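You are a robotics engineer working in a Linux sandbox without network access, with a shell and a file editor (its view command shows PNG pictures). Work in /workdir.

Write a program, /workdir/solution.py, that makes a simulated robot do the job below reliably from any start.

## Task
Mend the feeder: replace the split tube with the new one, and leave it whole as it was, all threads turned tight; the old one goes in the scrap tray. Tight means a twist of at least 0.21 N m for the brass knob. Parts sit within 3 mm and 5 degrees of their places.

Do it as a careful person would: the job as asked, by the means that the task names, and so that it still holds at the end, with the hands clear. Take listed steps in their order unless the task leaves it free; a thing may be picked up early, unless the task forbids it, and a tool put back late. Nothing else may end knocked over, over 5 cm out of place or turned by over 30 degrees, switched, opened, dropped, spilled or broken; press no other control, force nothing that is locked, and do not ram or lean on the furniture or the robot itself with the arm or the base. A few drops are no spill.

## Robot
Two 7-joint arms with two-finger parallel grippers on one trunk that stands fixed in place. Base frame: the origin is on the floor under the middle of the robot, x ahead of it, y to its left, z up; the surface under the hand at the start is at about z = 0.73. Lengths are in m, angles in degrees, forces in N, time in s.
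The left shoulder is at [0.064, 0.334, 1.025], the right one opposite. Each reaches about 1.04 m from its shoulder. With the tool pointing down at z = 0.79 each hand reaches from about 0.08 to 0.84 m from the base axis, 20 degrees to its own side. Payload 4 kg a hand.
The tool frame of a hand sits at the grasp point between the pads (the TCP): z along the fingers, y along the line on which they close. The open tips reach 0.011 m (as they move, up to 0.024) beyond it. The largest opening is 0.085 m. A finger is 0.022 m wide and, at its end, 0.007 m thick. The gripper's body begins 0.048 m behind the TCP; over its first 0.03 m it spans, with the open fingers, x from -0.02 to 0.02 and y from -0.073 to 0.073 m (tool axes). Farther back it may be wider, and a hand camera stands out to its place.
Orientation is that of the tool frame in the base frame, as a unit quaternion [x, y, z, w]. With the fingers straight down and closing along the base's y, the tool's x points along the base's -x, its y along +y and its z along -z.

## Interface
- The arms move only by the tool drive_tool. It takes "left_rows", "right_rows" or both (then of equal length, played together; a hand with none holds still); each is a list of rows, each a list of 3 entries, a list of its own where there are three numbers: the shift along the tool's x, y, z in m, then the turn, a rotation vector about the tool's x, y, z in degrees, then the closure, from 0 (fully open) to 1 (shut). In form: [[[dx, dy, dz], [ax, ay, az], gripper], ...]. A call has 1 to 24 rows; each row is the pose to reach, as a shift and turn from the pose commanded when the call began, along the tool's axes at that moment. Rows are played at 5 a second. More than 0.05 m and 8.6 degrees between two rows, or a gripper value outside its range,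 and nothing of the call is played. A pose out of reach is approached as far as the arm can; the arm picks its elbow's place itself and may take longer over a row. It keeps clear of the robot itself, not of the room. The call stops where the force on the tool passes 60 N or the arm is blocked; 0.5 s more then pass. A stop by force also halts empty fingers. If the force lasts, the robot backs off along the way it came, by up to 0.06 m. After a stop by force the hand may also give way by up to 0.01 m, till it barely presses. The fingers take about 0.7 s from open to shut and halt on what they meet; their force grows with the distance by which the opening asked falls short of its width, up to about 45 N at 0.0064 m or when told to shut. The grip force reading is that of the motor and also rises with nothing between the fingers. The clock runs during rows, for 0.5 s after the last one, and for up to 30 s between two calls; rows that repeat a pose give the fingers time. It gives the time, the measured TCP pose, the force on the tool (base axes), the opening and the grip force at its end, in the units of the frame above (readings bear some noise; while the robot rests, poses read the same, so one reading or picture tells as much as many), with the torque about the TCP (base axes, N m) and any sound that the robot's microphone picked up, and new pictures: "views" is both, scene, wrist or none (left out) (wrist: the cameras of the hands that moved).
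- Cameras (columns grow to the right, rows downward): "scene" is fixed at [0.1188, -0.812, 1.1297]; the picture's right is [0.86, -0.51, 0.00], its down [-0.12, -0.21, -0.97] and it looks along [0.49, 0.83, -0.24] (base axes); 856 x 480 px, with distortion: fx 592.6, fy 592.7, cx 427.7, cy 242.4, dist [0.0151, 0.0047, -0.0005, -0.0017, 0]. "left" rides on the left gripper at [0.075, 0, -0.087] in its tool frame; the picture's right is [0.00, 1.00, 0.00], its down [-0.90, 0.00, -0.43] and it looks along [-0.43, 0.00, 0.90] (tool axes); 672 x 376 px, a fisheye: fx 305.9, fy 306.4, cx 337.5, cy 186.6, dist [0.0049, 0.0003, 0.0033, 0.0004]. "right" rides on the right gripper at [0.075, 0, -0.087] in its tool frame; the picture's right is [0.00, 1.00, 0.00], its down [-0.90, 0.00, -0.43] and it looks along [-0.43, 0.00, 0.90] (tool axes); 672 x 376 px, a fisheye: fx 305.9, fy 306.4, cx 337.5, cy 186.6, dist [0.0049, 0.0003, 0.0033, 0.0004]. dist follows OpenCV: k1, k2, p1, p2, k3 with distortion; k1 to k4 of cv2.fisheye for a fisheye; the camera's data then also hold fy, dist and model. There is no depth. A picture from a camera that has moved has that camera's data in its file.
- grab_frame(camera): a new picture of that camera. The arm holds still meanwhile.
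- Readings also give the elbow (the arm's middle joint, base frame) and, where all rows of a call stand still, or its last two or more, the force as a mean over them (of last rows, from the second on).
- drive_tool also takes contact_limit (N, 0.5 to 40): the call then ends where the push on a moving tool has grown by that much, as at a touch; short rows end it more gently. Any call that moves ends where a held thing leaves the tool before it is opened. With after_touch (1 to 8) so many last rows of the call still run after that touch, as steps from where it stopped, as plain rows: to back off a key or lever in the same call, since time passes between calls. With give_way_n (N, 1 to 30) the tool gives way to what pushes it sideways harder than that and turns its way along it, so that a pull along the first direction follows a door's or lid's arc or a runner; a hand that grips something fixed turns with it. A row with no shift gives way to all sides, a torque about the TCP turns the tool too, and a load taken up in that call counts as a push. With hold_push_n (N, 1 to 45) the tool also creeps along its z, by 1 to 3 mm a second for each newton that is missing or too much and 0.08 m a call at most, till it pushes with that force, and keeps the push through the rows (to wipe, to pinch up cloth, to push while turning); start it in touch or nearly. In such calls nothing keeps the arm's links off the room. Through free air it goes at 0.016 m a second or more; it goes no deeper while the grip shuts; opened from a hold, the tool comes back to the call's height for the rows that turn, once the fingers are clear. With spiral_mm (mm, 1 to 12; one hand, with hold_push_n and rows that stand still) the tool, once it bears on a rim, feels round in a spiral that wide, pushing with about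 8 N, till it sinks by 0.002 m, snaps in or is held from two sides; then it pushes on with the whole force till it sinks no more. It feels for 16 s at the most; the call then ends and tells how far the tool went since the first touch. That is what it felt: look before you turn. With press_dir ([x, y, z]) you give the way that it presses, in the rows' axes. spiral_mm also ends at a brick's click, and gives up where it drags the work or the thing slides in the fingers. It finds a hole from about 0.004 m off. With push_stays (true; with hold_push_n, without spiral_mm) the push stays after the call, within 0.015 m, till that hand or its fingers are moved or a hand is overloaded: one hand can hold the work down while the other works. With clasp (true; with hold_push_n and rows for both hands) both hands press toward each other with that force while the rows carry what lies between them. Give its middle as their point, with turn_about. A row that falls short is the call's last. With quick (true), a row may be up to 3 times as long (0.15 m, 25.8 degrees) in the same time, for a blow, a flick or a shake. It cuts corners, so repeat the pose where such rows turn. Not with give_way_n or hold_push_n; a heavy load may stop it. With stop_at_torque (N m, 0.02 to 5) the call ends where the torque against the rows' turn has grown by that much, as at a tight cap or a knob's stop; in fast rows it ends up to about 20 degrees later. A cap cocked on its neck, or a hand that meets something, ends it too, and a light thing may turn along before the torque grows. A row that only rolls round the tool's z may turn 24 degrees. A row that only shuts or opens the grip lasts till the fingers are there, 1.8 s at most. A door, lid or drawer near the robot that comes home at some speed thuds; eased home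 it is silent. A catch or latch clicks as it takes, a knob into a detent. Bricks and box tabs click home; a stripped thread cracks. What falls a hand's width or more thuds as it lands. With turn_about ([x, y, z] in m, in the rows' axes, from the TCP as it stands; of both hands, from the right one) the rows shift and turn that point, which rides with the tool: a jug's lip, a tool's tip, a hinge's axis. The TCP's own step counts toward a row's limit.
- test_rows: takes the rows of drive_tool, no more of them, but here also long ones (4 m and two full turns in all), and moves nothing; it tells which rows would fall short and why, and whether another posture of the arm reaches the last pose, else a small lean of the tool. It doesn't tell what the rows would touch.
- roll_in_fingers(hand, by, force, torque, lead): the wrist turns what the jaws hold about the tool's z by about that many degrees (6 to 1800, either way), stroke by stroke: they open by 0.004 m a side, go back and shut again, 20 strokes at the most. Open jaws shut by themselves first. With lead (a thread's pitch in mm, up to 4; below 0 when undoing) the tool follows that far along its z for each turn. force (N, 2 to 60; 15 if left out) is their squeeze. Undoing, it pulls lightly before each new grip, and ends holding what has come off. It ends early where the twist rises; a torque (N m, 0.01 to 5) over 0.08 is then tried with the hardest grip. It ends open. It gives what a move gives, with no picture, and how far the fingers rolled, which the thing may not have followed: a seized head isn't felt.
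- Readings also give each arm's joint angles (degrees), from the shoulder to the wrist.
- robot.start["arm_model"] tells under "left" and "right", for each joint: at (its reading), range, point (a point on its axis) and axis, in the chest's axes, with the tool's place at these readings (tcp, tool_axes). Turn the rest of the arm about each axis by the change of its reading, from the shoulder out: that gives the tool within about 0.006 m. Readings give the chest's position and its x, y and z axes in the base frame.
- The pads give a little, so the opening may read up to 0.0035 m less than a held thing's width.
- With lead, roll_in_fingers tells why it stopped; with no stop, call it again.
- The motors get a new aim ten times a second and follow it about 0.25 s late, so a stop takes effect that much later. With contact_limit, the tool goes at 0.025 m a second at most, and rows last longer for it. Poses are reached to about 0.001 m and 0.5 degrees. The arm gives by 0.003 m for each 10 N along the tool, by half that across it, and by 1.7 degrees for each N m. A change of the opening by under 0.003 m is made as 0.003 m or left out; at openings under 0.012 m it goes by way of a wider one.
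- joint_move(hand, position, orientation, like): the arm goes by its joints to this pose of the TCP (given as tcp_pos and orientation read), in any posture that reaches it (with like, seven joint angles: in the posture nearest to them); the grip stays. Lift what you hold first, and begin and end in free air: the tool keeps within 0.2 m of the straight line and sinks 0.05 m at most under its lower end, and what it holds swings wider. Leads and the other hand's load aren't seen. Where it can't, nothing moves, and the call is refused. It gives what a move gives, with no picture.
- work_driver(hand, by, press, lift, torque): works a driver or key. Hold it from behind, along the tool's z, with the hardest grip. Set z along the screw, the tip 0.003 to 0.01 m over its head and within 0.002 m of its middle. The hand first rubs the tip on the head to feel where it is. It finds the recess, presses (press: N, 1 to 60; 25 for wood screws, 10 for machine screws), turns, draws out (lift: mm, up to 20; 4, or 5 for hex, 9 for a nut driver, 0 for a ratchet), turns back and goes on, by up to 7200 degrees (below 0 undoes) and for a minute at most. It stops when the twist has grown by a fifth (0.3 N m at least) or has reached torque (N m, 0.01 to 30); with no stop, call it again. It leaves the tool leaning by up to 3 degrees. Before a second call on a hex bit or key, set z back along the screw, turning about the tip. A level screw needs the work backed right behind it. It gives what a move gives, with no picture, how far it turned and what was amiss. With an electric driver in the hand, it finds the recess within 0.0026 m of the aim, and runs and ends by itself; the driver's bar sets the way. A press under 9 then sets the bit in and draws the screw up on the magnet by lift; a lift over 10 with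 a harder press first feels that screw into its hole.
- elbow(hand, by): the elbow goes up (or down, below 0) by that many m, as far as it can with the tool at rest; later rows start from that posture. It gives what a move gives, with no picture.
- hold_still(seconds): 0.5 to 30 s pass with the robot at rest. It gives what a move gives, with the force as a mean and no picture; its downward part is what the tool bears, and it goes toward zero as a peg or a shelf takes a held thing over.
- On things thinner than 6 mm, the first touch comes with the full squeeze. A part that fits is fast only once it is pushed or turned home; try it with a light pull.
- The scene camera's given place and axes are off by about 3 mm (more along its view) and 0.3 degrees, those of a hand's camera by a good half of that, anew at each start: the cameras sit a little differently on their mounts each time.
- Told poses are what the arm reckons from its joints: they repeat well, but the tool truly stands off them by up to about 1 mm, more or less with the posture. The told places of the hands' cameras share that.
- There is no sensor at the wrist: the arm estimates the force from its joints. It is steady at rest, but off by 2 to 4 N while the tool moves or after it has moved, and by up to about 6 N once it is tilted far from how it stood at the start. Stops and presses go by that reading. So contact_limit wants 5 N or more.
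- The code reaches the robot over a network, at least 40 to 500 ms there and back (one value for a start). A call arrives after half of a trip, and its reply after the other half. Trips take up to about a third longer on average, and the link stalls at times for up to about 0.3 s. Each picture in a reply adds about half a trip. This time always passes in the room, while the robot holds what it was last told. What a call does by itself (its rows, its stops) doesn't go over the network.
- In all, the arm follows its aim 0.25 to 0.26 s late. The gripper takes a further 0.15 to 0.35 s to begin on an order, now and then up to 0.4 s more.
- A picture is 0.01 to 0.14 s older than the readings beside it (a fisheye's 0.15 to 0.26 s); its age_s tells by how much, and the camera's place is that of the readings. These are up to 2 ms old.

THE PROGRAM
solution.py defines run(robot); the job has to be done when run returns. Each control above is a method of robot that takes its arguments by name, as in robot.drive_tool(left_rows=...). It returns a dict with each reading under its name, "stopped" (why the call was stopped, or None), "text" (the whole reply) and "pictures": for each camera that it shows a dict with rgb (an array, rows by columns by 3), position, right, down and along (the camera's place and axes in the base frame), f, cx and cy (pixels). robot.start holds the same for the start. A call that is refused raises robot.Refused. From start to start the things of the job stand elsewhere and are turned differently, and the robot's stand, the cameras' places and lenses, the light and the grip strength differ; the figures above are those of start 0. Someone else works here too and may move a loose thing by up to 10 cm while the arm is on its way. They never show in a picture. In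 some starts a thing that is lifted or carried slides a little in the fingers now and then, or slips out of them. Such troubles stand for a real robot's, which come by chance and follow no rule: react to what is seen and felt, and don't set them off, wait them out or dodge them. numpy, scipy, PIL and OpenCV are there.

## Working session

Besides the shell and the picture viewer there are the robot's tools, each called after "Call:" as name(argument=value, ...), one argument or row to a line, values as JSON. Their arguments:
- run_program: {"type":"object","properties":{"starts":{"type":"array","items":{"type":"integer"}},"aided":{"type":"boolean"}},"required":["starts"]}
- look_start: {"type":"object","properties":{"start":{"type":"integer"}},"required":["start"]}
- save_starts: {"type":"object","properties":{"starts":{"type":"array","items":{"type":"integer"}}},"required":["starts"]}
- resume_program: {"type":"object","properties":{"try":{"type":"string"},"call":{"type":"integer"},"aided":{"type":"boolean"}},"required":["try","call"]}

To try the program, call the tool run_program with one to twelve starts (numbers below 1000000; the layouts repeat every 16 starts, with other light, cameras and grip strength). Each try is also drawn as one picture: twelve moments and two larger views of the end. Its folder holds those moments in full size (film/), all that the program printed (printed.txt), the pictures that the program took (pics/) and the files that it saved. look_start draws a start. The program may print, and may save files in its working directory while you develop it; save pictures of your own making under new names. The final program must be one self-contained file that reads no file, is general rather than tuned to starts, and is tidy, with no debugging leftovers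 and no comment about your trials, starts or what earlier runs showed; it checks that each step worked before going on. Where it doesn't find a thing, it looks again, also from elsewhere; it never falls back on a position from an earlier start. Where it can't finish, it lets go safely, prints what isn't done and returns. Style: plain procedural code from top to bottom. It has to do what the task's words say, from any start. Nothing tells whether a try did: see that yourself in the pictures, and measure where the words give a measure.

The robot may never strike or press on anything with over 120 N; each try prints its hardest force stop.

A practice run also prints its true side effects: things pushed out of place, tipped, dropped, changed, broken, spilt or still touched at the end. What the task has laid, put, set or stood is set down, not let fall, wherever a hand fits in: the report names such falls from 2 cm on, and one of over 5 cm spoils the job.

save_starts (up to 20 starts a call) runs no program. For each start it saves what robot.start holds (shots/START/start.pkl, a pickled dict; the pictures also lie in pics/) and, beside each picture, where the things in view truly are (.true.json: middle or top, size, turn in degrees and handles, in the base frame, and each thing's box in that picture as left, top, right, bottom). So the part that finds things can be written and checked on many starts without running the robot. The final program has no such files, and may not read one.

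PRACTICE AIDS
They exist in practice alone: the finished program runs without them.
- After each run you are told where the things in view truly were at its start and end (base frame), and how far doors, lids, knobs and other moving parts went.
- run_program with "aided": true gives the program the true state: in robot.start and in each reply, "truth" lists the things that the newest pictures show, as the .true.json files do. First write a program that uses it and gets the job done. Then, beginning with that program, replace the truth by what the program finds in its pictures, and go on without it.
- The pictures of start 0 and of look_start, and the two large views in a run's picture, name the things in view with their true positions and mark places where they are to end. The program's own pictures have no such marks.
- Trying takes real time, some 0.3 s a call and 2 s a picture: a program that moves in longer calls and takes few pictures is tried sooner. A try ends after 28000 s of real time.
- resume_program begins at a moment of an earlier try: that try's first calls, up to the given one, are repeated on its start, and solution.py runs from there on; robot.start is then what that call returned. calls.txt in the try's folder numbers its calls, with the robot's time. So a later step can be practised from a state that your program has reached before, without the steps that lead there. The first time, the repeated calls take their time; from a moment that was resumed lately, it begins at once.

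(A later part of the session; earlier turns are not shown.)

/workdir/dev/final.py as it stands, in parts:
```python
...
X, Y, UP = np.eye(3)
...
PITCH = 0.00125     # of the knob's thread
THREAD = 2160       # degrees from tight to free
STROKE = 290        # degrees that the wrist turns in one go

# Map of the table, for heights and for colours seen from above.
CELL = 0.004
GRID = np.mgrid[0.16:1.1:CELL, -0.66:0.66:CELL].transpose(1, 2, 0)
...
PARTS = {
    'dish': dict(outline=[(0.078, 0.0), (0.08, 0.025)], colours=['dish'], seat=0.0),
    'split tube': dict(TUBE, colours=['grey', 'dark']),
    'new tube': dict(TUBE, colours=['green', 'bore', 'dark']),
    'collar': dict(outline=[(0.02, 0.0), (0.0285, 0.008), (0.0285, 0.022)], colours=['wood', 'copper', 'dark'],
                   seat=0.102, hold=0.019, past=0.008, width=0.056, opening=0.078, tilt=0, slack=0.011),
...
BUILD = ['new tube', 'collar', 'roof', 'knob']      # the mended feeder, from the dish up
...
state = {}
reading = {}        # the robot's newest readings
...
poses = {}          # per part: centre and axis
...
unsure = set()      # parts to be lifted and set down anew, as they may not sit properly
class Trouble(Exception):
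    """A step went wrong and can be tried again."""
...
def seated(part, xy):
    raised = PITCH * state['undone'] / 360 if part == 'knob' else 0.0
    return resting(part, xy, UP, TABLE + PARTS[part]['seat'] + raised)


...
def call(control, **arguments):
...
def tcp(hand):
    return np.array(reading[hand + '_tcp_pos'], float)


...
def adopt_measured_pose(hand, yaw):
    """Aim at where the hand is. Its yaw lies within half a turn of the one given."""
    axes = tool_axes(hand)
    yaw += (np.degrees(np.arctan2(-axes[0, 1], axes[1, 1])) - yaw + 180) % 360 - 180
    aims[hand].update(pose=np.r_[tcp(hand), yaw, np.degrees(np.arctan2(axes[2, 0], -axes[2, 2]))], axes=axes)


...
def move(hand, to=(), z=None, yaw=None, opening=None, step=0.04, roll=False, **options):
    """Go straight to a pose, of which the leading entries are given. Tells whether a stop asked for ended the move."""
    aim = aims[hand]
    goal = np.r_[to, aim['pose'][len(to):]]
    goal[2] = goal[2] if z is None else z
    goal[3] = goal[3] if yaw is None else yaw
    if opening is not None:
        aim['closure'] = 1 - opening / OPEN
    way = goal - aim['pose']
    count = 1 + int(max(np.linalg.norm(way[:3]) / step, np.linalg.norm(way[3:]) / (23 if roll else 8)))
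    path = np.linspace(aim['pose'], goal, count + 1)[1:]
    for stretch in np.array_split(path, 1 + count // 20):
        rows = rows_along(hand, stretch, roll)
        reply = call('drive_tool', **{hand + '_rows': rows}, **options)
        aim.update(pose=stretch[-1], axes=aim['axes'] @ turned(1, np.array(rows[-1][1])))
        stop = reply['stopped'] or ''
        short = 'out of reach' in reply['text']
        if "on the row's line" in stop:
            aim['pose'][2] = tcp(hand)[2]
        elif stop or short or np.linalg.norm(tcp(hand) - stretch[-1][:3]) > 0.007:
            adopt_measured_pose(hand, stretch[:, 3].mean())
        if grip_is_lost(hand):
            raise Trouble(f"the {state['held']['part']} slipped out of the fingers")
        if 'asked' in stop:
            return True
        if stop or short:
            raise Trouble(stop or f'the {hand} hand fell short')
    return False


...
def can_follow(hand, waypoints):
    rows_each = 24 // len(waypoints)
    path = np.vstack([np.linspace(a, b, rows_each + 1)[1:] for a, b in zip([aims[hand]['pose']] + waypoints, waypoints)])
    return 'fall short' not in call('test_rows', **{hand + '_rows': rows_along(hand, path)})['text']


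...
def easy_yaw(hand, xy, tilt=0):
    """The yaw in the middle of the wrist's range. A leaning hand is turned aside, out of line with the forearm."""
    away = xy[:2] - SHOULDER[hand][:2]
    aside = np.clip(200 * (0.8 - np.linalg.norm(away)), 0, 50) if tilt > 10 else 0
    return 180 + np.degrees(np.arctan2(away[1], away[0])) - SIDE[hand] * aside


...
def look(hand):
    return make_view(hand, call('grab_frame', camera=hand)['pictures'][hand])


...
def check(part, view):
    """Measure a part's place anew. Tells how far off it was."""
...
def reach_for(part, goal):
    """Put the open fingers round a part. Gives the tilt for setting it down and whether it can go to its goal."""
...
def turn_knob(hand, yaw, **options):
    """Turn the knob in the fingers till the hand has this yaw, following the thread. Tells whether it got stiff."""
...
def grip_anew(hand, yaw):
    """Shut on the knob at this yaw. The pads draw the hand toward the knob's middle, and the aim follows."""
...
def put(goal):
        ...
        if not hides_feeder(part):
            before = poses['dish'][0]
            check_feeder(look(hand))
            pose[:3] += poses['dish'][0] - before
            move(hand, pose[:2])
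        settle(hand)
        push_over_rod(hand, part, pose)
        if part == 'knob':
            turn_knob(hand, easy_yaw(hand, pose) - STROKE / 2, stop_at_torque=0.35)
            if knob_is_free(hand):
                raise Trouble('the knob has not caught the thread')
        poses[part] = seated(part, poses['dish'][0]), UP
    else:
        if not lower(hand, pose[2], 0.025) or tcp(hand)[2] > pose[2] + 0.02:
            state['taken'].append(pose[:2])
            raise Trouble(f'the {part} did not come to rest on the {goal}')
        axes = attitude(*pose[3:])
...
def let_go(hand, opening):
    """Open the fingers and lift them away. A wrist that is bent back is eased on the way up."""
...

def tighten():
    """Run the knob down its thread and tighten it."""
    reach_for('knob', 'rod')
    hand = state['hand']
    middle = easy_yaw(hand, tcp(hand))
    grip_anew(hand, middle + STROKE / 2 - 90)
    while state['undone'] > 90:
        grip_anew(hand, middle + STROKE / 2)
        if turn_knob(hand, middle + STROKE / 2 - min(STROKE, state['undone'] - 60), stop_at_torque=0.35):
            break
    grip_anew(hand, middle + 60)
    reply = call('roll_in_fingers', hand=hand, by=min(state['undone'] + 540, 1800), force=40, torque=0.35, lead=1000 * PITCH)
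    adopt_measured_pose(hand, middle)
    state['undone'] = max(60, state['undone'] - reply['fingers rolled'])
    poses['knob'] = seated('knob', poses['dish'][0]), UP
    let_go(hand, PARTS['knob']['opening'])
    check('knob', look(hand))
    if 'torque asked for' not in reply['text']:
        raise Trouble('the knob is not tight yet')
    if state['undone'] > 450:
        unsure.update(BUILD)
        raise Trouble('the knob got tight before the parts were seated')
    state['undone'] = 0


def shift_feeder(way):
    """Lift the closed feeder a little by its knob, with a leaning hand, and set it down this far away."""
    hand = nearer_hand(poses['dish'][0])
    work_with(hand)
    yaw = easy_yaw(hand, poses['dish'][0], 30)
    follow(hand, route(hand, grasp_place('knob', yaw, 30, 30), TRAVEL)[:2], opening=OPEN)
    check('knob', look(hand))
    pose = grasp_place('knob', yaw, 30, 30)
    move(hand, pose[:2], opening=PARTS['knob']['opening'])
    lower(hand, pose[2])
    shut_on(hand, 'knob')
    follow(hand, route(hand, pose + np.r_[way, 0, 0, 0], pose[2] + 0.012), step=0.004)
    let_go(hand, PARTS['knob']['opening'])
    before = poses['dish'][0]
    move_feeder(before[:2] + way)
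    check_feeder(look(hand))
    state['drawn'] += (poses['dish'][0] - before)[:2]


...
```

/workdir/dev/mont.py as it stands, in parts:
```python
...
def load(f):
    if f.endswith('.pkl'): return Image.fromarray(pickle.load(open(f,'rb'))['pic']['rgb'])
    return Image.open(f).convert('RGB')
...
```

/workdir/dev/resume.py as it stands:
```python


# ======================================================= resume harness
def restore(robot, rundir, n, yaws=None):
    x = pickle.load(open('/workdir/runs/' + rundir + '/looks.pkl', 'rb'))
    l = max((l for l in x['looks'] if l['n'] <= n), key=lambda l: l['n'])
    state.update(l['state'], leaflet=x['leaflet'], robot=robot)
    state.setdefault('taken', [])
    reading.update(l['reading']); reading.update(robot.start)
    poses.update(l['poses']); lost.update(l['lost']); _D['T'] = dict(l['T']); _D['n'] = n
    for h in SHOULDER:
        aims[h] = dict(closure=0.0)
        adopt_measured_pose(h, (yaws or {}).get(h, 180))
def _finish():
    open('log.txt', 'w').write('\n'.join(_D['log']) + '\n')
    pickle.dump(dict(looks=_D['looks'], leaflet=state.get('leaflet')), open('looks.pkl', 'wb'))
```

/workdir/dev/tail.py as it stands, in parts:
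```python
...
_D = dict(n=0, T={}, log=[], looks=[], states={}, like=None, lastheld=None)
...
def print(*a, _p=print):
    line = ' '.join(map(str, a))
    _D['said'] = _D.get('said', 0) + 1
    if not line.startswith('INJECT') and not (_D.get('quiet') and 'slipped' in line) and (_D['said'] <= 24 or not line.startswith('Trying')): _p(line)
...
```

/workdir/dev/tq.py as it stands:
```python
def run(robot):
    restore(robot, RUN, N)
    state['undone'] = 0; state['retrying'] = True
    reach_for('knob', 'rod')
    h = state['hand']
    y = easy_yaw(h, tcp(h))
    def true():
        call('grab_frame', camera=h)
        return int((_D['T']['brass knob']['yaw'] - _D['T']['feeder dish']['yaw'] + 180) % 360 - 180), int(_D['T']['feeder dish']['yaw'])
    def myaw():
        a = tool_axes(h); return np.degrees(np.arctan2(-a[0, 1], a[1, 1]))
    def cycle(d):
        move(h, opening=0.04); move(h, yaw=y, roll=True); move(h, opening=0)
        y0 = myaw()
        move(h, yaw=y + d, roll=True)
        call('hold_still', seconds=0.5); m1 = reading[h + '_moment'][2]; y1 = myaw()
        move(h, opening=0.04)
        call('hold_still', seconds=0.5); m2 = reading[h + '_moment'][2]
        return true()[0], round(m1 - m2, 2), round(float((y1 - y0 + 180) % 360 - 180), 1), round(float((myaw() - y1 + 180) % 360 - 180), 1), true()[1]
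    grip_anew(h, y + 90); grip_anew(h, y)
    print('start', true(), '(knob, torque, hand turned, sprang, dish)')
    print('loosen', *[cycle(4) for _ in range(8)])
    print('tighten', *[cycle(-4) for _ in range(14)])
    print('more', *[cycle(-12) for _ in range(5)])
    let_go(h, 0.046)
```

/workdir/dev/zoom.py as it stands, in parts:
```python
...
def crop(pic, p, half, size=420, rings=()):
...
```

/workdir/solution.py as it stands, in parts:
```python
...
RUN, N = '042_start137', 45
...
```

```bash
cd /workdir; python - <<'EOF'
s=open('dev/tq.py').read()
a=s.index("    print('start'"); b=s.index("    let_go")
s=s[:a]+'''    print('start', true(), '(knob, torque, hand turned, sprang, dish)', reading[h + '_grasp_force'], reading[h + '_grip_width'])
    print('loosen', *[cycle(d) for d in (23, 23, 23, 4, 4, 12, 12)])
    print('tighten', *[cycle(d) for d in (-4, -4, -4) + (-12,) * 10])
    print('more', *[cycle(d) for d in (-23, -23, -23, -45, -45, -90)])
'''+s[b:]
open('dev/tq.py','w').write(s)
EOF
(cat dev/final.py dev/tail.py dev/resume.py; echo "RUN, N = '042_start137', 45"; cat dev/tq.py) > solution.py
```

```text
(no output)
```

Call:
resume_program(
  try="042_start137",
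  call=45,
  aided=true,
)

```text
start 137: the program ran to its end; ended at 294 s after 256 calls; force stops 0; side effects: none; picture: runs/047_start137/film.png
truly, at the start (base frame, m): feeder dish middle [0.516, -0.146, 0.819], turned -67.0 degrees; new tube middle [0.675, -0.16, 0.78], turned 37.0 degrees; copper roof middle [0.516, -0.146, 0.875], turned -67.0 degrees; brass knob middle [0.516, -0.146, 0.909], turned -67.0 degrees; split tube middle [0.516, -0.146, 0.79], turned -67.0 degrees; feeder scrap top [0.63, 0.15, 0.734], turned -90.0 degrees; scrap tray middle [0.63, 0.15, 0.747], turned -90.0 degrees
truly, at the end (base frame, m): feeder dish middle [0.517, -0.146, 0.819], turned -84.0 degrees; new tube middle [0.636, -0.216, 0.78], turned 37.0 degrees; copper roof middle [0.517, -0.146, 0.875], turned -83.0 degrees; brass knob middle [0.517, -0.146, 0.909], turned -84.0 degrees; split tube middle [0.517, -0.146, 0.79], turned -84.0 degrees; feeder scrap top [0.63, 0.15, 0.734], turned -90.0 degrees; bird feeder leaflet middle [0.869, -0.175, 0.863], turned -90.0 degrees; scrap tray middle [0.63, 0.15, 0.747], turned -90.0 degrees
start (0, -67) (knob, torque, hand turned, sprang, dish) 42.6 0.03
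loosen (3, -0.23, 22.4, 0.5, -67) (26, 0.01, 22.9, 0.0, -67) (48, 0.05, 22.9, 0.0, -67) (52, 0.0, 4.1, 0.0, -67) (56, -0.01, 3.9, 0.0, -67) (68, 0.04, 12.1, 0.0, -67) (80, 0.04, 11.7, 0.0, -67)
tighten (76, 0.03, -4.1, 0.0, -67) (72, 0.03, -4.0, 0.0, -67) (68, 0.02, -4.1, 0.0, -67) (56, -0.02, -11.9, 0.0, -67) (44, -0.04, -12.4, 0.1, -67) (32, -0.04, -12.2, 0.0, -67) (19, 0.11, -12.3, 0.0, -67) (10, 0.2, -11.7, -0.6, -67) (7, 0.22, -11.7, -0.5, -67) (7, 0.23, -11.8, -0.5, -67) (6, 0.24, -11.7, -0.6, -67) (6, 0.12, -11.6, 0.0, -67) (6, 0.21, -11.3, -0.6, -67)
more (0, 0.44, -22.3, -1.0, -67) (0, 0.47, -22.3, -1.0, -67) (0, 0.45, -22.3, -0.7, -67) (0, 0.46, -44.2, -0.9, -79) (0, 0.51, -44.2, -1.2, -80) (0, 0.4, -89.6, -0.5, -84)
```

```bash
cd /workdir; python - <<'EOF'
s=open('dev/tq.py').read()
a=s.index("    print('start'"); b=s.index("    let_go")
s=s[:a]+'''    print('start', true(), '(stroke, knob, torque, dish)', reading[h + '_grasp_force'], reading[h + '_grip_width'])
    for off in (0, 8, 16):
        y += 8 * (off > 0)
        print('phase', off, *[(d,) + (lambda r: (r[0], r[1], r[4]))(cycle(-d)) for d in (3, 6, 9, 12, 15, 18, 21, 24, 28, 32)])
'''+s[b:]
open('dev/tq.py','w').write(s)
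EOF
(cat dev/final.py dev/tail.py dev/resume.py; echo "RUN, N = '042_start137', 45"; cat dev/tq.py) > solution.py; python - <<'EOF'
import glob,pickle,numpy as np
out=[]
for f in sorted(glob.glob('/workdir/runs/0[234]*/looks.pkl')):
    try: L=pickle.load(open(f,'rb'))['looks']
    except: continue
    g=[l['reading'][l['hand']+'_grasp_force'] for l in L if l['state'].get('held') and l['state']['held']['part']=='knob']
    if g: out.append((round(max(g)),f.split('/')[-2][:3]+'/'+f.split('start')[-1][:-10]))
print(sorted(out)[:8],sorted(out)[-8:],len(out))
EOF
```

```text
[(31, '027/51'), (32, '036/72'), (32, '037/81'), (33, '023/3'), (33, '032/69'), (33, '037/78'), (33, '037/79'), (34, '023/5')] [(44, '023/1'), (44, '027/50'), (44, '036/76'), (44, '040/113'), (44, '042/193'), (45, '021/0'), (45, '032/67'), (45, '037/80')] 64
```

Call:
resume_program(
  try="042_start137",
  call=45,
  aided=true,
)

```text
start 137: the program ran to its end; ended at 322 s after 290 calls; force stops 0; side effects: none; picture: runs/048_start137/film.png
truly, at the start (base frame, m): feeder dish middle [0.516, -0.146, 0.819], turned -67.0 degrees; new tube middle [0.675, -0.16, 0.78], turned 37.0 degrees; copper roof middle [0.516, -0.146, 0.875], turned -67.0 degrees; brass knob middle [0.516, -0.146, 0.909], turned -67.0 degrees; split tube middle [0.516, -0.146, 0.79], turned -67.0 degrees; feeder scrap top [0.63, 0.15, 0.734], turned -90.0 degrees; scrap tray middle [0.63, 0.15, 0.747], turned -90.0 degrees
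truly, at the end (base frame, m): feeder dish middle [0.516, -0.146, 0.819], turned -71.0 degrees; new tube middle [0.636, -0.216, 0.78], turned 37.0 degrees; copper roof middle [0.516, -0.146, 0.875], turned -71.0 degrees; brass knob middle [0.516, -0.146, 0.909], turned -71.0 degrees; split tube middle [0.516, -0.146, 0.79], turned -71.0 degrees; feeder scrap top [0.63, 0.15, 0.734], turned -90.0 degrees; bird feeder leaflet middle [0.869, -0.175, 0.863], turned -90.0 degrees; scrap tray middle [0.63, 0.15, 0.747], turned -90.0 degrees
start (0, -67) (stroke, knob, torque, dish) 42.9 0.03
phase 0 (3, 0, 0.32, -67) (6, 0, 0.22, -67) (9, 0, 0.21, -67) (12, 0, 0.1, -67) (15, 0, 0.13, -67) (18, 0, 0.25, -67) (21, 0, 0.32, -67) (24, 0, 0.4, -67) (28, 0, 0.44, -67) (32, 0, 0.49, -68)
phase 8 (3, 0, 0.49, -68) (6, 0, 0.42, -68) (9, 0, 0.31, -68) (12, 0, 0.27, -68) (15, 0, 0.23, -68) (18, 0, 0.22, -68) (21, 0, 0.05, -69) (24, 0, 0.05, -69) (28, 0, 0.18, -69) (32, 0, 0.27, -69)
phase 16 (3, 0, 0.42, -69) (6, 0, 0.4, -69) (9, 0, 0.5, -69) (12, 0, 0.49, -69) (15, 0, 0.39, -70) (18, 0, 0.33, -70) (21, 0, 0.23, -70) (24, 0, 0.29, -70) (28, 0, 0.22, -71) (32, 0, 0.08, -71)
```

```bash
cd /workdir; python - <<'EOF'
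s=open('dev/final.py').read()
old=s[s.index("def tighten():"):s.index("def shift_feeder")]
new='''def twist_home(hand, yaw):
    """Twist the knob on in short steps, as the pads bite on its flats only at some angles.

    Gives the most torque that it held: the reading under load less that with the fingers open.
    """
    most = 0.0
    for step in range(12):
        grip_anew(hand, yaw - 7 * step)
        move(hand, yaw=yaw - 7 * (step + 1), roll=True)
        loaded = call('hold_still', seconds=0.5)[hand + '_moment'][2]
        move(hand, opening=PARTS['knob']['opening'])
        most = max(most, loaded - call('hold_still', seconds=0.5)[hand + '_moment'][2])
        if most > FIRM:
            break
    return most


def tighten():
    """Run the knob down its thread and tighten it."""
    reach_for('knob', 'rod')
    hand = state['hand']
    middle = easy_yaw(hand, tcp(hand))
    grip_anew(hand, middle + STROKE / 2 - 90)
    while state['undone'] > 90:
        grip_anew(hand, middle + STROKE / 2)
        if turn_knob(hand, middle + STROKE / 2 - min(STROKE, state['undone'] - 60), stop_at_torque=FIRM):
            break
    grip_anew(hand, middle + 60)
    reply = call('roll_in_fingers', hand=hand, by=min(state['undone'] + 360, 1800), force=40, torque=FIRM, lead=1000 * PITCH)
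    adopt_measured_pose(hand, middle - 60)
    state['undone'] = max(60, state['undone'] - reply['fingers rolled'])
    poses['knob'] = seated('knob', poses['dish'][0]), UP
    twist = twist_home(hand, middle)
    let_go(hand, PARTS['knob']['opening'])
    check('knob', look(hand))
    if twist < TIGHT:
        raise Trouble('the knob is not tight yet')
    if state['undone'] > 450:
        unsure.update(BUILD)
        raise Trouble('the knob got tight before the parts were seated')
    state['undone'] = 0
    print(f'The knob holds a twist of {twist:.2f} N m.')


'''
s=s.replace(old,new)
s=s.replace("STROKE = 290        # degrees that the wrist turns in one go\n","STROKE = 290        # degrees that the wrist turns in one go\nTIGHT = 0.26        # N m: the twist that the job asks for, and what the reading may be off\nFIRM = 0.35         # N m: the twist aimed at\n")
s=s.replace("STROKE / 2, stop_at_torque=0.35)","STROKE / 2, stop_at_torque=FIRM)")
open('dev/final.py','w').write(s)
EOF
grep -n "0\.35" dev/final.py | cut -c1-120; cat > dev/tq.py <<'EOF'
def run(robot):
    restore(robot, RUN, N)
    state['undone'] = 0; state['retrying'] = True
    def true(h):
        call('grab_frame', camera=h)
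        return int((_D['T']['brass knob']['yaw'] - _D['T']['feeder dish']['yaw'] + 180) % 360 - 180), int(_D['T']['feeder dish']['yaw'])
    _th = twist_home
    def th(h, y):
        a = true(h); n = _D['n']; r = _th(h, y)
        print('after roll', a, 'twist', round(r, 2), 'calls', _D['n'] - n, 'end', true(h), 'grip', G[0]); return r
    globals()['twist_home'] = th
    G = [0]
    for k in range(6):
        reach_for('knob', 'rod')
        h = state['hand']; y = easy_yaw(h, tcp(h))
        grip_anew(h, y + 90); grip_anew(h, y - 60); G[0] = reading[h + '_grasp_force']
        turn_knob(h, y + 20 + 7 * k)
        let_go(h, 0.046)
        try: tighten()
        except Trouble as t: print(t)
EOF
(cat dev/final.py dev/tail.py dev/resume.py; echo "RUN, N = '042_start137', 45"; cat dev/tq.py) | sed "s/^    print(f'The knob holds.*//" > solution.py; grep -m1 "next_carry" runs/037_start81/log.txt
```

```text
19:FIRM = 0.35         # N m: the twist aimed at
52:    'green': [(-0.12, 0.3, -0.35), (-0.2, 0.55, -0.65), (-0.27, 0.7, -0.9), (-0.45, 0.75, -1.25), (-0.3, 0.35, -1.4)]
 29   41.9 next_carry ('knob', 'table') 
```

Call:
resume_program(
  try="042_start137",
  call=45,
  aided=true,
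)

```text
start 137: the program ran to its end; ended at 660 s after 442 calls; force stops 0; side effects: none; picture: runs/049_start137/film.png
truly, at the start (base frame, m): feeder dish middle [0.516, -0.146, 0.819], turned -67.0 degrees; new tube middle [0.675, -0.16, 0.78], turned 37.0 degrees; copper roof middle [0.516, -0.146, 0.875], turned -67.0 degrees; brass knob middle [0.516, -0.146, 0.909], turned -67.0 degrees; split tube middle [0.516, -0.146, 0.79], turned -67.0 degrees; feeder scrap top [0.63, 0.15, 0.734], turned -90.0 degrees; scrap tray middle [0.63, 0.15, 0.747], turned -90.0 degrees
truly, at the end (base frame, m): feeder dish middle [0.516, -0.145, 0.819], turned -67.0 degrees; new tube middle [0.636, -0.216, 0.78], turned 37.0 degrees; copper roof middle [0.516, -0.145, 0.875], turned -62.0 degrees; brass knob middle [0.516, -0.145, 0.909], turned -67.0 degrees; split tube middle [0.516, -0.145, 0.79], turned -67.0 degrees; feeder scrap top [0.63, 0.15, 0.734], turned -90.0 degrees; bird feeder leaflet middle [0.869, -0.175, 0.863], turned -90.0 degrees; scrap tray middle [0.63, 0.15, 0.747], turned -90.0 degrees
after roll (1, -67) twist 0.47 calls 28 end (0, -67) grip 42.7
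after roll (1, -67) twist 0.57 calls 28 end (0, -67) grip 42.6
after roll (4, -67) twist 0.39 calls 7 end (0, -67) grip 43.2
after roll (4, -67) twist 0.45 calls 29 end (0, -67) grip 43.3
after roll (4, -67) twist 0.58 calls 28 end (0, -67) grip 42.5
after roll (1, -67) twist 0.56 calls 29 end (0, -67) grip 42.8
```

```bash
cd /workdir; (cat dev/final.py dev/tail.py dev/resume.py; echo "RUN, N = '037_start81', 29"; cat dev/tq.py) | sed "s/^    print(f'The knob holds.*//" > solution.py
```

```text
(no output)
```

Call:
resume_program(
  try="037_start81",
  call=29,
  aided=true,
)

```text
start 81: the program ran to its end; ended at 681 s after 440 calls; force stops 0; side effects: none; picture: runs/050_start81/film.png
truly, at the start (base frame, m): feeder dish middle [0.509, 0.07, 0.819], turned -78.0 degrees; new tube middle [0.521, -0.095, 0.78], turned 131.0 degrees; copper roof middle [0.509, 0.07, 0.875], turned -78.0 degrees; brass knob middle [0.509, 0.07, 0.909], turned -78.0 degrees; split tube middle [0.509, 0.07, 0.79], turned -78.0 degrees; feeder scrap top [0.63, 0.3, 0.734], turned -90.0 degrees
truly, at the end (base frame, m): feeder dish middle [0.508, 0.071, 0.819], turned -80.0 degrees; new tube middle [0.521, -0.095, 0.78], turned 131.0 degrees; copper roof middle [0.508, 0.071, 0.875], turned -79.0 degrees; brass knob middle [0.508, 0.071, 0.909], turned -80.0 degrees; split tube middle [0.508, 0.071, 0.79], turned -81.0 degrees; feeder scrap top [0.63, 0.3, 0.734], turned -90.0 degrees; scrap tray middle [0.63, 0.3, 0.747], turned -90.0 degrees; bird feeder leaflet middle [0.878, -0.109, 0.863], turned -87.0 degrees
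after roll (2, -81) twist 0.51 calls 30 end (0, -81) grip 32.2
after roll (7, -80) twist 0.38 calls 7 end (1, -80) grip 32.8
after roll (7, -80) twist 0.36 calls 8 end (1, -80) grip 32.9
after roll (4, -80) twist 0.45 calls 28 end (0, -80) grip 33.0
after roll (2, -80) twist 0.5 calls 28 end (0, -80) grip 33.1
after roll (3, -80) twist 0.53 calls 28 end (0, -80) grip 33.0
```

```bash
cd /workdir; cp dev/final.py solution.py; cp dev/final.py dev/final_v6.py
```

```text
(no output)
```

Call:
run_program(
  starts=[208,209,210,211,212,213,214,215,216,217,218,219],
)

```text
start 208: the program ran to its end; ended at 792 s after 424 calls; force stops 0; side effects: none; picture: runs/051_start208/film.png
truly, at the start (base frame, m): feeder dish middle [0.581, -0.168, 0.819], turned -157.0 degrees; new tube middle [0.537, -0.373, 0.78], turned 92.0 degrees; copper roof middle [0.581, -0.168, 0.875], turned -157.0 degrees; brass knob middle [0.581, -0.168, 0.909], turned -157.0 degrees; split tube middle [0.581, -0.168, 0.79], turned -157.0 degrees; feeder scrap top [0.63, 0.2, 0.734], turned -90.0 degrees; scrap tray middle [0.63, 0.2, 0.747], turned -90.0 degrees
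truly, at the end (base frame, m): feeder dish middle [0.581, -0.167, 0.819], turned -157.0 degrees; new tube middle [0.582, -0.168, 0.79], turned 114.0 degrees; copper roof middle [0.581, -0.168, 0.875], turned -140.0 degrees; brass knob middle [0.581, -0.167, 0.909], turned -169.0 degrees; split tube middle [0.636, 0.206, 0.784], turned -149.0 degrees; feeder scrap top [0.63, 0.2, 0.734], turned -90.0 degrees
The knob holds a twist of 0.30 N m.
The feeder is mended and the split tube is in the scrap tray.

start 209: the program ran to its end; ended at 700 s after 441 calls; force stops 0; side effects: none; picture: runs/051_start209/film.png
truly, at the start (base frame, m): feeder dish middle [0.509, 0.07, 0.819], turned -78.0 degrees; new tube middle [0.521, -0.095, 0.78], turned 131.0 degrees; copper roof middle [0.509, 0.07, 0.875], turned -78.0 degrees; brass knob middle [0.509, 0.07, 0.909], turned -78.0 degrees; split tube middle [0.509, 0.07, 0.79], turned -78.0 degrees; feeder scrap top [0.63, 0.3, 0.734], turned -90.0 degrees
truly, at the end (base frame, m): feeder dish middle [0.51, 0.07, 0.819], turned -78.0 degrees; new tube middle [0.511, 0.071, 0.79], turned 106.0 degrees; copper roof middle [0.51, 0.071, 0.875], turned -64.0 degrees; brass knob middle [0.51, 0.07, 0.909], turned -86.0 degrees; split tube middle [0.637, 0.303, 0.784], turned -45.0 degrees; feeder scrap top [0.63, 0.3, 0.734], turned -90.0 degrees; scrap tray middle [0.63, 0.3, 0.747], turned -90.0 degrees
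Trying again: the roof slipped out of the fingers
Trying again: something has been moved: knob
Trying again: the collar has been moved
Trying again: the collar has been moved
The knob holds a twist of 0.43 N m.
The feeder is mended and the split tube is in the scrap tray.

start 210: the program ran to its end; ended at 646 s after 387 calls; force stops 0; side effects: none; picture: runs/051_start210/film.png
truly, at the start (base frame, m): feeder dish middle [0.532, -0.07, 0.819], turned -79.0 degrees; new tube middle [0.488, -0.253, 0.78], turned 12.0 degrees; copper roof middle [0.532, -0.07, 0.875], turned -79.0 degrees; brass knob middle [0.532, -0.07, 0.909], turned -79.0 degrees; split tube middle [0.532, -0.07, 0.79], turned -79.0 degrees; feeder scrap top [0.63, 0.3, 0.734], turned -90.0 degrees
truly, at the end (base frame, m): feeder dish middle [0.532, -0.07, 0.819], turned -79.0 degrees; new tube middle [0.531, -0.069, 0.79], turned 31.0 degrees; copper roof middle [0.532, -0.069, 0.875], turned -68.0 degrees; brass knob middle [0.532, -0.07, 0.909], turned -101.0 degrees; split tube middle [0.638, 0.303, 0.784], turned -46.0 degrees; feeder scrap top [0.63, 0.3, 0.734], turned -90.0 degrees; scrap tray middle [0.63, 0.3, 0.747], turned -90.0 degrees
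The knob holds a twist of 0.40 N m.
The feeder is mended and the split tube is in the scrap tray.

start 211: the program ran to its end; ended at 3408 s after 2010 calls; force stops 0; side effects: none; picture: runs/051_start211/film.png
truly, at the start (base frame, m): feeder dish middle [0.654, 0.027, 0.819], turned -138.0 degrees; new tube middle [0.643, -0.196, 0.78], turned 147.0 degrees; copper roof middle [0.654, 0.027, 0.875], turned -138.0 degrees; brass knob middle [0.654, 0.027, 0.909], turned -138.0 degrees; split tube middle [0.654, 0.027, 0.79], turned -138.0 degrees; feeder scrap top [0.73, 0.25, 0.734], turned -90.0 degrees
truly, at the end (base frame, m): feeder dish middle [0.654, 0.027, 0.819], turned -138.0 degrees; new tube middle [0.643, -0.196, 0.78], turned 147.0 degrees; wooden collar middle [0.519, 0.1, 0.741], turned -135.0 degrees; copper roof middle [0.459, -0.035, 0.754], turned 57.0 degrees; brass knob middle [0.557, 0.18, 0.743], turned -123.0 degrees; split tube middle [0.737, 0.255, 0.784], turned -105.0 degrees; feeder scrap top [0.73, 0.25, 0.734], turned -90.0 degrees
 not close on the roof
Trying again: the fingers did not close on the roof
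Trying again: the fingers did not close on the roof
Trying again: the fingers did not close on the roof
Trying again: the fingers did not close on the roof
Trying again: the fingers did not close on the roof
Trying again: the fingers did not close on the roof
Trying again: the fingers did not close on the roof
Trying again: the fingers did not close on the roof
Trying again: the fingers did not close on the roof
Trying again: the fingers did not close on the roof
Trying again: the fingers did not close on the roof
Trying again: the fingers did not close on the roof
Trying again: the fingers did not close on the roof
Trying again: the fingers did not close on the roof
Trying again: the fingers did not close on the roof
Trying again: the fingers did not close on the roof
Trying again: the fingers did not close on the roof
Trying again: the fingers did not close on the roof
Trying again: the fingers did not close on the roof
Trying again: the fingers did not close on the roof
Trying again: the fingers did not close on the roof
Trying again: the fingers did not close on the roof
Trying again: the fingers did not close on the roof
Trying again: the fingers did not close on the roof
Trying again: the fingers did not close on the roof
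Trying again: the fingers did not close on the roof
Trying again: the fingers did not close on the roof
Trying again: the fingers did not close on the roof
Trying again: the fingers did not close on the roof
Trying again: the fingers did not close on the roof
Trying again: the fingers did not close on the roof
Trying again: the fingers did not close on the roof
Trying again: the fingers did not close on the roof
Trying again: the fingers did not close on the roof
Trying again: the fingers did not close on the roof
Trying again: the fingers did not close on the roof
Trying again: the fingers did not close on the roof
Trying again: the fingers did not close on the roof
Trying again: the fingers did not close on the roof
Trying again: the fingers did not close on the roof
Trying again: the fingers did not close on the roof
Trying again: the fingers did not close on the roof
Trying again: the fingers did not close on the roof
Trying again: the fingers did not close on the roof
Not done: too many steps went wrong; the new tube is not on the feeder; the collar is not on the feeder; the roof is not on the feeder; the knob is not on the feeder; the knob is not tight

start 212: the program ran to its end; ended at 1261 s after 682 calls; force stops 0; side effects: none; picture: runs/051_start212/film.png
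truly, at the start (base frame, m): feeder dish middle [0.615, -0.08, 0.819], turned -164.0 degrees; new tube middle [0.794, -0.117, 0.78], turned 178.0 degrees; wooden collar middle [0.615, -0.08, 0.843], turned -164.0 degrees; copper roof middle [0.615, -0.08, 0.875], turned -164.0 degrees; brass knob middle [0.615, -0.08, 0.909], turned -164.0 degrees; split tube middle [0.615, -0.08, 0.79], turned -164.0 degrees; feeder scrap top [0.73, 0.3, 0.734], turned -90.0 degrees
truly, at the end (base frame, m): feeder dish middle [0.615, -0.08, 0.819], turned -164.0 degrees; new tube middle [0.615, -0.079, 0.79], turned -145.0 degrees; wooden collar middle [0.614, -0.079, 0.843], turned -162.0 degrees; copper roof middle [0.614, -0.08, 0.875], turned -155.0 degrees; brass knob middle [0.615, -0.08, 0.909], turned 167.0 degrees; split tube middle [0.732, 0.305, 0.762], turned -3.0 degrees; feeder scrap top [0.73, 0.3, 0.734], turned -90.0 degrees
Trying again: the split tube slipped out of the fingers
Trying again: the split tube is not where it should be
The knob holds a twist of 0.50 N m.
Trying again: the split tube is not where it should be
The feeder is mended and the split tube is in the scrap tray.

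start 213: the program ran to its end; ended at 796 s after 500 calls; force stops 0; side effects: none; picture: runs/051_start213/film.png
truly, at the start (base frame, m): feeder dish middle [0.637, 0.056, 0.819], turned -139.0 degrees; new tube middle [0.624, -0.141, 0.78], turned -14.0 degrees; copper roof middle [0.637, 0.056, 0.875], turned -139.0 degrees; brass knob middle [0.637, 0.056, 0.909], turned -139.0 degrees; split tube middle [0.637, 0.056, 0.79], turned -139.0 degrees; feeder scrap top [0.68, 0.35, 0.734], turned -90.0 degrees
truly, at the end (base frame, m): feeder dish middle [0.637, 0.056, 0.819], turned -139.0 degrees; new tube middle [0.639, 0.057, 0.79], turned -13.0 degrees; copper roof middle [0.638, 0.057, 0.875], turned -139.0 degrees; brass knob middle [0.637, 0.056, 0.909], turned -158.0 degrees; split tube middle [0.687, 0.356, 0.784], turned -116.0 degrees; feeder scrap top [0.68, 0.35, 0.734], turned -90.0 degrees; scrap tray middle [0.68, 0.35, 0.747], turned -90.0 degrees
Trying again: the new tube slipped out of the fingers
Trying again: the new tube did not come to rest on the table
Trying again: the new tube did not come to rest on the table
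Trying again: the new tube did not come to rest on the table
Trying again: the new tube did not come to rest on the table
Trying again: the new tube did not come to rest on the table
Trying again: the new tube did not come to rest on the table
Trying again: the new tube did not come to rest on the table
Trying again: the new tube did not come to rest on the table
Trying again: the new tube did not come to rest on the table
Trying again: the new tube did not come to rest on the table
Trying again: the new tube did not come to rest on the table
Trying again: the new tube did not come to rest on the table
Trying again: the new tube slipped out of the fingers
The knob holds a twist of 0.36 N m.
The feeder is mended and the split tube is in the scrap tray.

start 214: the program ran to its end; ended at 787 s after 446 calls; force stops 0; side effects: none; picture: runs/051_start214/film.png
truly, at the start (base frame, m): feeder dish middle [0.482, -0.066, 0.819], turned -111.0 degrees; new tube middle [0.635, -0.39, 0.78], turned 8.0 degrees; copper roof middle [0.482, -0.066, 0.875], turned -111.0 degrees; brass knob middle [0.482, -0.066, 0.909], turned -111.0 degrees; split tube middle [0.482, -0.066, 0.79], turned -111.0 degrees; feeder scrap top [0.63, 0.15, 0.734], turned -90.0 degrees
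truly, at the end (base frame, m): feeder dish middle [0.482, -0.065, 0.819], turned -111.0 degrees; new tube middle [0.482, -0.064, 0.79], turned 46.0 degrees; copper roof middle [0.482, -0.065, 0.875], turned -103.0 degrees; brass knob middle [0.482, -0.065, 0.909], turned -147.0 degrees; split tube middle [0.637, 0.154, 0.784], turned -85.0 degrees; feeder scrap top [0.63, 0.15, 0.734], turned -90.0 degrees; bird feeder leaflet middle [0.831, -0.286, 0.863], turned -85.0 degrees
Trying again: the collar is not where it should be
The knob holds a twist of 0.42 N m.
The feeder is mended and the split tube is in the scrap tray.

start 215: the program ran to its end; ended at 687 s after 401 calls; force stops 0; side effects: none; picture: runs/051_start215/film.png
truly, at the start (base frame, m): feeder dish middle [0.548, -0.142, 0.819], turned -151.0 degrees; new tube middle [0.729, -0.215, 0.78], turned -132.0 degrees; wooden collar middle [0.548, -0.142, 0.843], turned -151.0 degrees; copper roof middle [0.548, -0.142, 0.875], turned -151.0 degrees; brass knob middle [0.548, -0.142, 0.909], turned -151.0 degrees; split tube middle [0.548, -0.142, 0.79], turned -151.0 degrees; feeder scrap top [0.68, 0.2, 0.734], turned -90.0 degrees
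truly, at the end (base frame, m): feeder dish middle [0.548, -0.142, 0.819], turned -151.0 degrees; new tube middle [0.549, -0.142, 0.79], turned -91.0 degrees; wooden collar middle [0.548, -0.142, 0.843], turned -159.0 degrees; copper roof middle [0.548, -0.142, 0.875], turned -136.0 degrees; brass knob middle [0.548, -0.142, 0.909], turned -162.0 degrees; split tube middle [0.689, 0.2, 0.784], turned -131.0 degrees; feeder scrap top [0.68, 0.2, 0.734], turned -90.0 degrees
The knob holds a twist of 0.38 N m.
The feeder is mended and the split tube is in the scrap tray.

start 216: the program ran to its end; ended at 604 s after 372 calls; force stops 0; side effects: none; picture: runs/051_start216/film.png
truly, at the start (base frame, m): feeder dish middle [0.514, -0.105, 0.819], turned -150.0 degrees; new tube middle [0.487, -0.343, 0.78], turned -4.0 degrees; copper roof middle [0.514, -0.105, 0.875], turned -150.0 degrees; brass knob middle [0.514, -0.105, 0.909], turned -150.0 degrees; split tube middle [0.514, -0.105, 0.79], turned -150.0 degrees; feeder scrap top [0.63, 0.25, 0.734], turned -90.0 degrees; scrap tray middle [0.63, 0.25, 0.747], turned -90.0 degrees
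truly, at the end (base frame, m): feeder dish middle [0.51, -0.104, 0.819], turned -147.0 degrees; new tube middle [0.51, -0.104, 0.79], turned 33.0 degrees; copper roof middle [0.511, -0.103, 0.875], turned -138.0 degrees; brass knob middle [0.51, -0.104, 0.909], turned -155.0 degrees; split tube middle [0.635, 0.254, 0.784], turned -128.0 degrees; feeder scrap top [0.63, 0.25, 0.734], turned -90.0 degrees; scrap tray middle [0.63, 0.25, 0.747], turned -90.0 degrees
The knob holds a twist of 0.37 N m.
The feeder is mended and the split tube is in the scrap tray.

start 217: the program ran to its end; ended at 610 s after 407 calls; force stops 0; side effects: none; picture: runs/051_start217/film.png
truly, at the start (base frame, m): feeder dish middle [0.516, -0.146, 0.819], turned -67.0 degrees; new tube middle [0.675, -0.16, 0.78], turned 37.0 degrees; copper roof middle [0.516, -0.146, 0.875], turned -67.0 degrees; brass knob middle [0.516, -0.146, 0.909], turned -67.0 degrees; split tube middle [0.516, -0.146, 0.79], turned -67.0 degrees; feeder scrap top [0.63, 0.15, 0.734], turned -90.0 degrees; scrap tray middle [0.63, 0.15, 0.747], turned -90.0 degrees
truly, at the end (base frame, m): feeder dish middle [0.516, -0.146, 0.819], turned -67.0 degrees; new tube middle [0.517, -0.145, 0.79], turned 63.0 degrees; copper roof middle [0.516, -0.145, 0.875], turned -60.0 degrees; brass knob middle [0.516, -0.146, 0.909], turned -79.0 degrees; split tube middle [0.635, 0.153, 0.784], turned -47.0 degrees; feeder scrap top [0.63, 0.15, 0.734], turned -90.0 degrees
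The knob holds a twist of 0.42 N m.
The feeder is mended and the split tube is in the scrap tray.

start 218: the program ran to its end; ended at 711 s after 396 calls; force stops 0; side effects: none; picture: runs/051_start218/film.png
truly, at the start (base frame, m): feeder dish middle [0.603, -0.031, 0.819], turned -106.0 degrees; new tube middle [0.547, -0.201, 0.78], turned -128.0 degrees; copper roof middle [0.603, -0.031, 0.875], turned -106.0 degrees; brass knob middle [0.603, -0.031, 0.909], turned -106.0 degrees; split tube middle [0.603, -0.031, 0.79], turned -106.0 degrees; feeder scrap top [0.63, 0.25, 0.734], turned -90.0 degrees; scrap tray middle [0.63, 0.25, 0.747], turned -90.0 degrees
truly, at the end (base frame, m): feeder dish middle [0.603, -0.031, 0.819], turned -106.0 degrees; new tube middle [0.602, -0.029, 0.79], turned -143.0 degrees; copper roof middle [0.602, -0.03, 0.875], turned -83.0 degrees; brass knob middle [0.603, -0.031, 0.909], turned -114.0 degrees; split tube middle [0.634, 0.256, 0.784], turned -94.0 degrees; feeder scrap top [0.63, 0.25, 0.734], turned -90.0 degrees; scrap tray middle [0.63, 0.25, 0.747], turned -90.0 degrees
The knob holds a twist of 0.38 N m.
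The feeder is mended and the split tube is in the scrap tray.

start 219: the program ran to its end; ended at 579 s after 372 calls; force stops 0; side effects: none; picture: runs/051_start219/film.png
truly, at the start (base frame, m): feeder dish middle [0.597, -0.216, 0.819], turned -85.0 degrees; new tube middle [0.461, -0.302, 0.78], turned 6.0 degrees; copper roof middle [0.597, -0.216, 0.875], turned -85.0 degrees; brass knob middle [0.597, -0.216, 0.909], turned -85.0 degrees; split tube middle [0.597, -0.216, 0.79], turned -85.0 degrees; feeder scrap top [0.63, 0.2, 0.734], turned -90.0 degrees
truly, at the end (base frame, m): feeder dish middle [0.597, -0.216, 0.819], turned -85.0 degrees; new tube middle [0.597, -0.215, 0.79], turned 14.0 degrees; copper roof middle [0.597, -0.216, 0.875], turned -74.0 degrees; brass knob middle [0.597, -0.216, 0.909], turned -120.0 degrees; split tube middle [0.635, 0.202, 0.784], turned -101.0 degrees; feeder scrap top [0.63, 0.2, 0.734], turned -90.0 degrees
The knob holds a twist of 0.35 N m.
The feeder is mended and the split tube is in the scrap tray.
```

View /workdir/runs/051_start211/film.png

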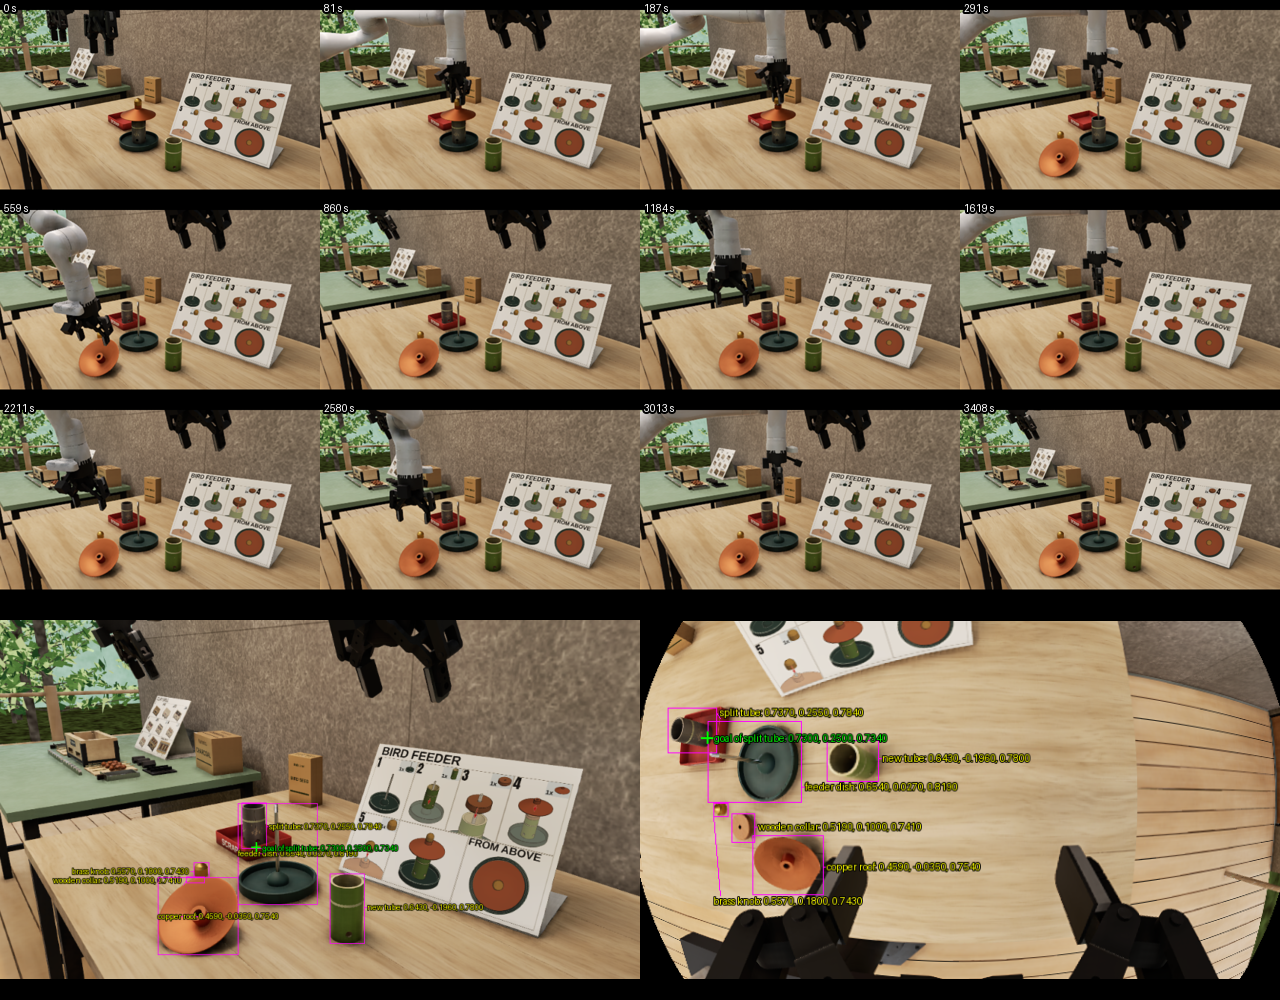

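```bash
cd /workdir; uniq -c runs/051_start211/printed.txt | head; awk '{print $4}' runs/051_start211/calls.txt | head -330 | uniq -c | tr '\n' ' ' | sed 's/  */ /g; s/ drive_tool/d/g; s/ grab_frame/g/g; s/ test_rows/t/g'; grep hold_still runs/051_start21[123]/calls.txt | head -8
```

```text
      1 Trying again: the roof slipped out of the fingers
      1 Trying again: the split tube slipped out of the fingers
     54 Trying again: the fingers did not close on the roof
      1 Not done: too many steps went wrong; the new tube is not on the feeder; the collar is not on the feeder; the roof is not on the feeder; the knob is not on the feeder; the knob is not tight
 2 joint_move 1d 1g 1d 1g 1d 1g 1d 5g 1d 1g 1d 2g 3d 1g 1d 1g 1d 1g 2d 1 joint_move 1t 2d 1g 1d 2g 47d 1t 9d 1g 1t 2d 1g 1d 2g 10d 1t 2d 1 hold_still 4d 1g 1d 1g 1d 1g 3d 1g 1d 1g 1d 1g 2d 1t 2d 1g 1d 1g 7d 1t 9d 1g 1t 2d 1g 1d 2g 8d 1t 1d 1 hold_still 4d 1g 1t 2d 1g 1d 1g 10d 1t 8d 1g 2d 1t 2d 1g 1d 2g 12d 1g 1d 2g 3d 1g 1d 1g 1d 1g 2d 1 joint_move 1t 3d 1g 1d 1g 10d 1g 1d 1g 1d 1g 3d 1g 1d 1g 1d 1g 1t 3d 1g 1d 1g 12d 1 joint_move 1d 1g 1d 1g 1d 1g 3d 1g 1d 1g 1d 1g 2d 1t 3d 1g 1d 1g 13d runs/051_start211/calls.txt:116 242.7 s hold_still
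runs/051_start211/calls.txt:177 333.3 s hold_still
runs/051_start212/calls.txt:163 265.2 s hold_still
runs/051_start212/calls.txt:525 956.3 s hold_still
runs/051_start212/calls.txt:527 958.5 s hold_still
runs/051_start212/calls.txt:532 963.0 s hold_still
runs/051_start212/calls.txt:534 965.1 s hold_still
runs/051_start213/calls.txt:188 313.3 s hold_still
```

```bash
cd /workdir; awk '{print $4}' runs/051_start213/calls.txt | sed -n 170,330p | uniq -c | tr '\n' ' ' | sed 's/  */ /g; s/ drive_tool/d/g; s/ grab_frame/g/g; s/ test_rows/t/g'; echo; grep hold_still runs/051_start213/calls.txt | head -3; ls runs/051_start213/film; python - <<'EOF'
from PIL import Image
import glob
def pics(d,lo,hi): return [f for f in sorted(glob.glob(d+'/pics/*.png'),key=lambda f:int(f.split('/')[-1].split('_')[0])) if lo<=int(f.split('/')[-1].split('_')[0])<=hi]
fs=pics('runs/051_start213',0,9999); print([f.split('/')[-1][:-4] for f in fs][30:70])
im=Image.new('RGB',(1500,660))
for k,f in enumerate(sorted(glob.glob('runs/051_start213/film/*'))[5:10]):
    im.paste(Image.open(f).crop((120,90,520,400)).resize((300,232)),(300*k,0))
for k,f in enumerate(sorted(glob.glob('runs/051_start212/film/*'))[3:12:2]):
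    im.paste(Image.open(f).crop((120,90,520,400)).resize((300,232)),(300*k,232))
fs=pics('runs/051_start212',0,9999)
for k,f in enumerate(fs[-4:]): im.paste(Image.open(f).resize((350,196)),(350*k,464))
im.save('pics/z.png')
EOF
```

```text
 1d 1t 2d 1g 1d 2g 7d 1t 2d 1 hold_still 6d 1g 1d 2g 3d 1g 1d 1g 1d 1g 1t 3d 1g 1d 1g 7d 1t 4d 1t 4d 1t 4d 1t 4d 1t 4d 1t 4d 1t 4d 1t 4d 1t 4d 1t 4d 1t 4d 1t 5d 1t 2d 1 hold_still 6d 1g 1d 2g 3d 1g 1d 1g 1d 1g 2d 1g 1t 2d 1g 1d 1g 9d 1t 8d 
188 313.3 s hold_still
285 450.8 s hold_still
477 772.2 s hold_still
00_0s.png
01_45s.png
02_70s.png
03_109s.png
04_137s.png
05_202s.png
06_249s.png
07_348s.png
08_432s.png
09_598s.png
10_702s.png
11_796s.png
['177_left', '178_right', '196_left', '200_left', '207_right', '209_right', '210_left', '229_left', '232_left', '233_right', '237_right', '239_right', '241_right', '247_right', '249_right', '333_left', '335_left', '336_right', '340_left', '342_left', '344_left', '348_left', '352_left', '354_left', '379_left', '387_left', '389_left', '390_right', '403_left', '413_left', '415_left', '419_left', '421_left', '422_right', '441_left', '445_left', '447_left', '448_right', '460_left', '473_left']
```

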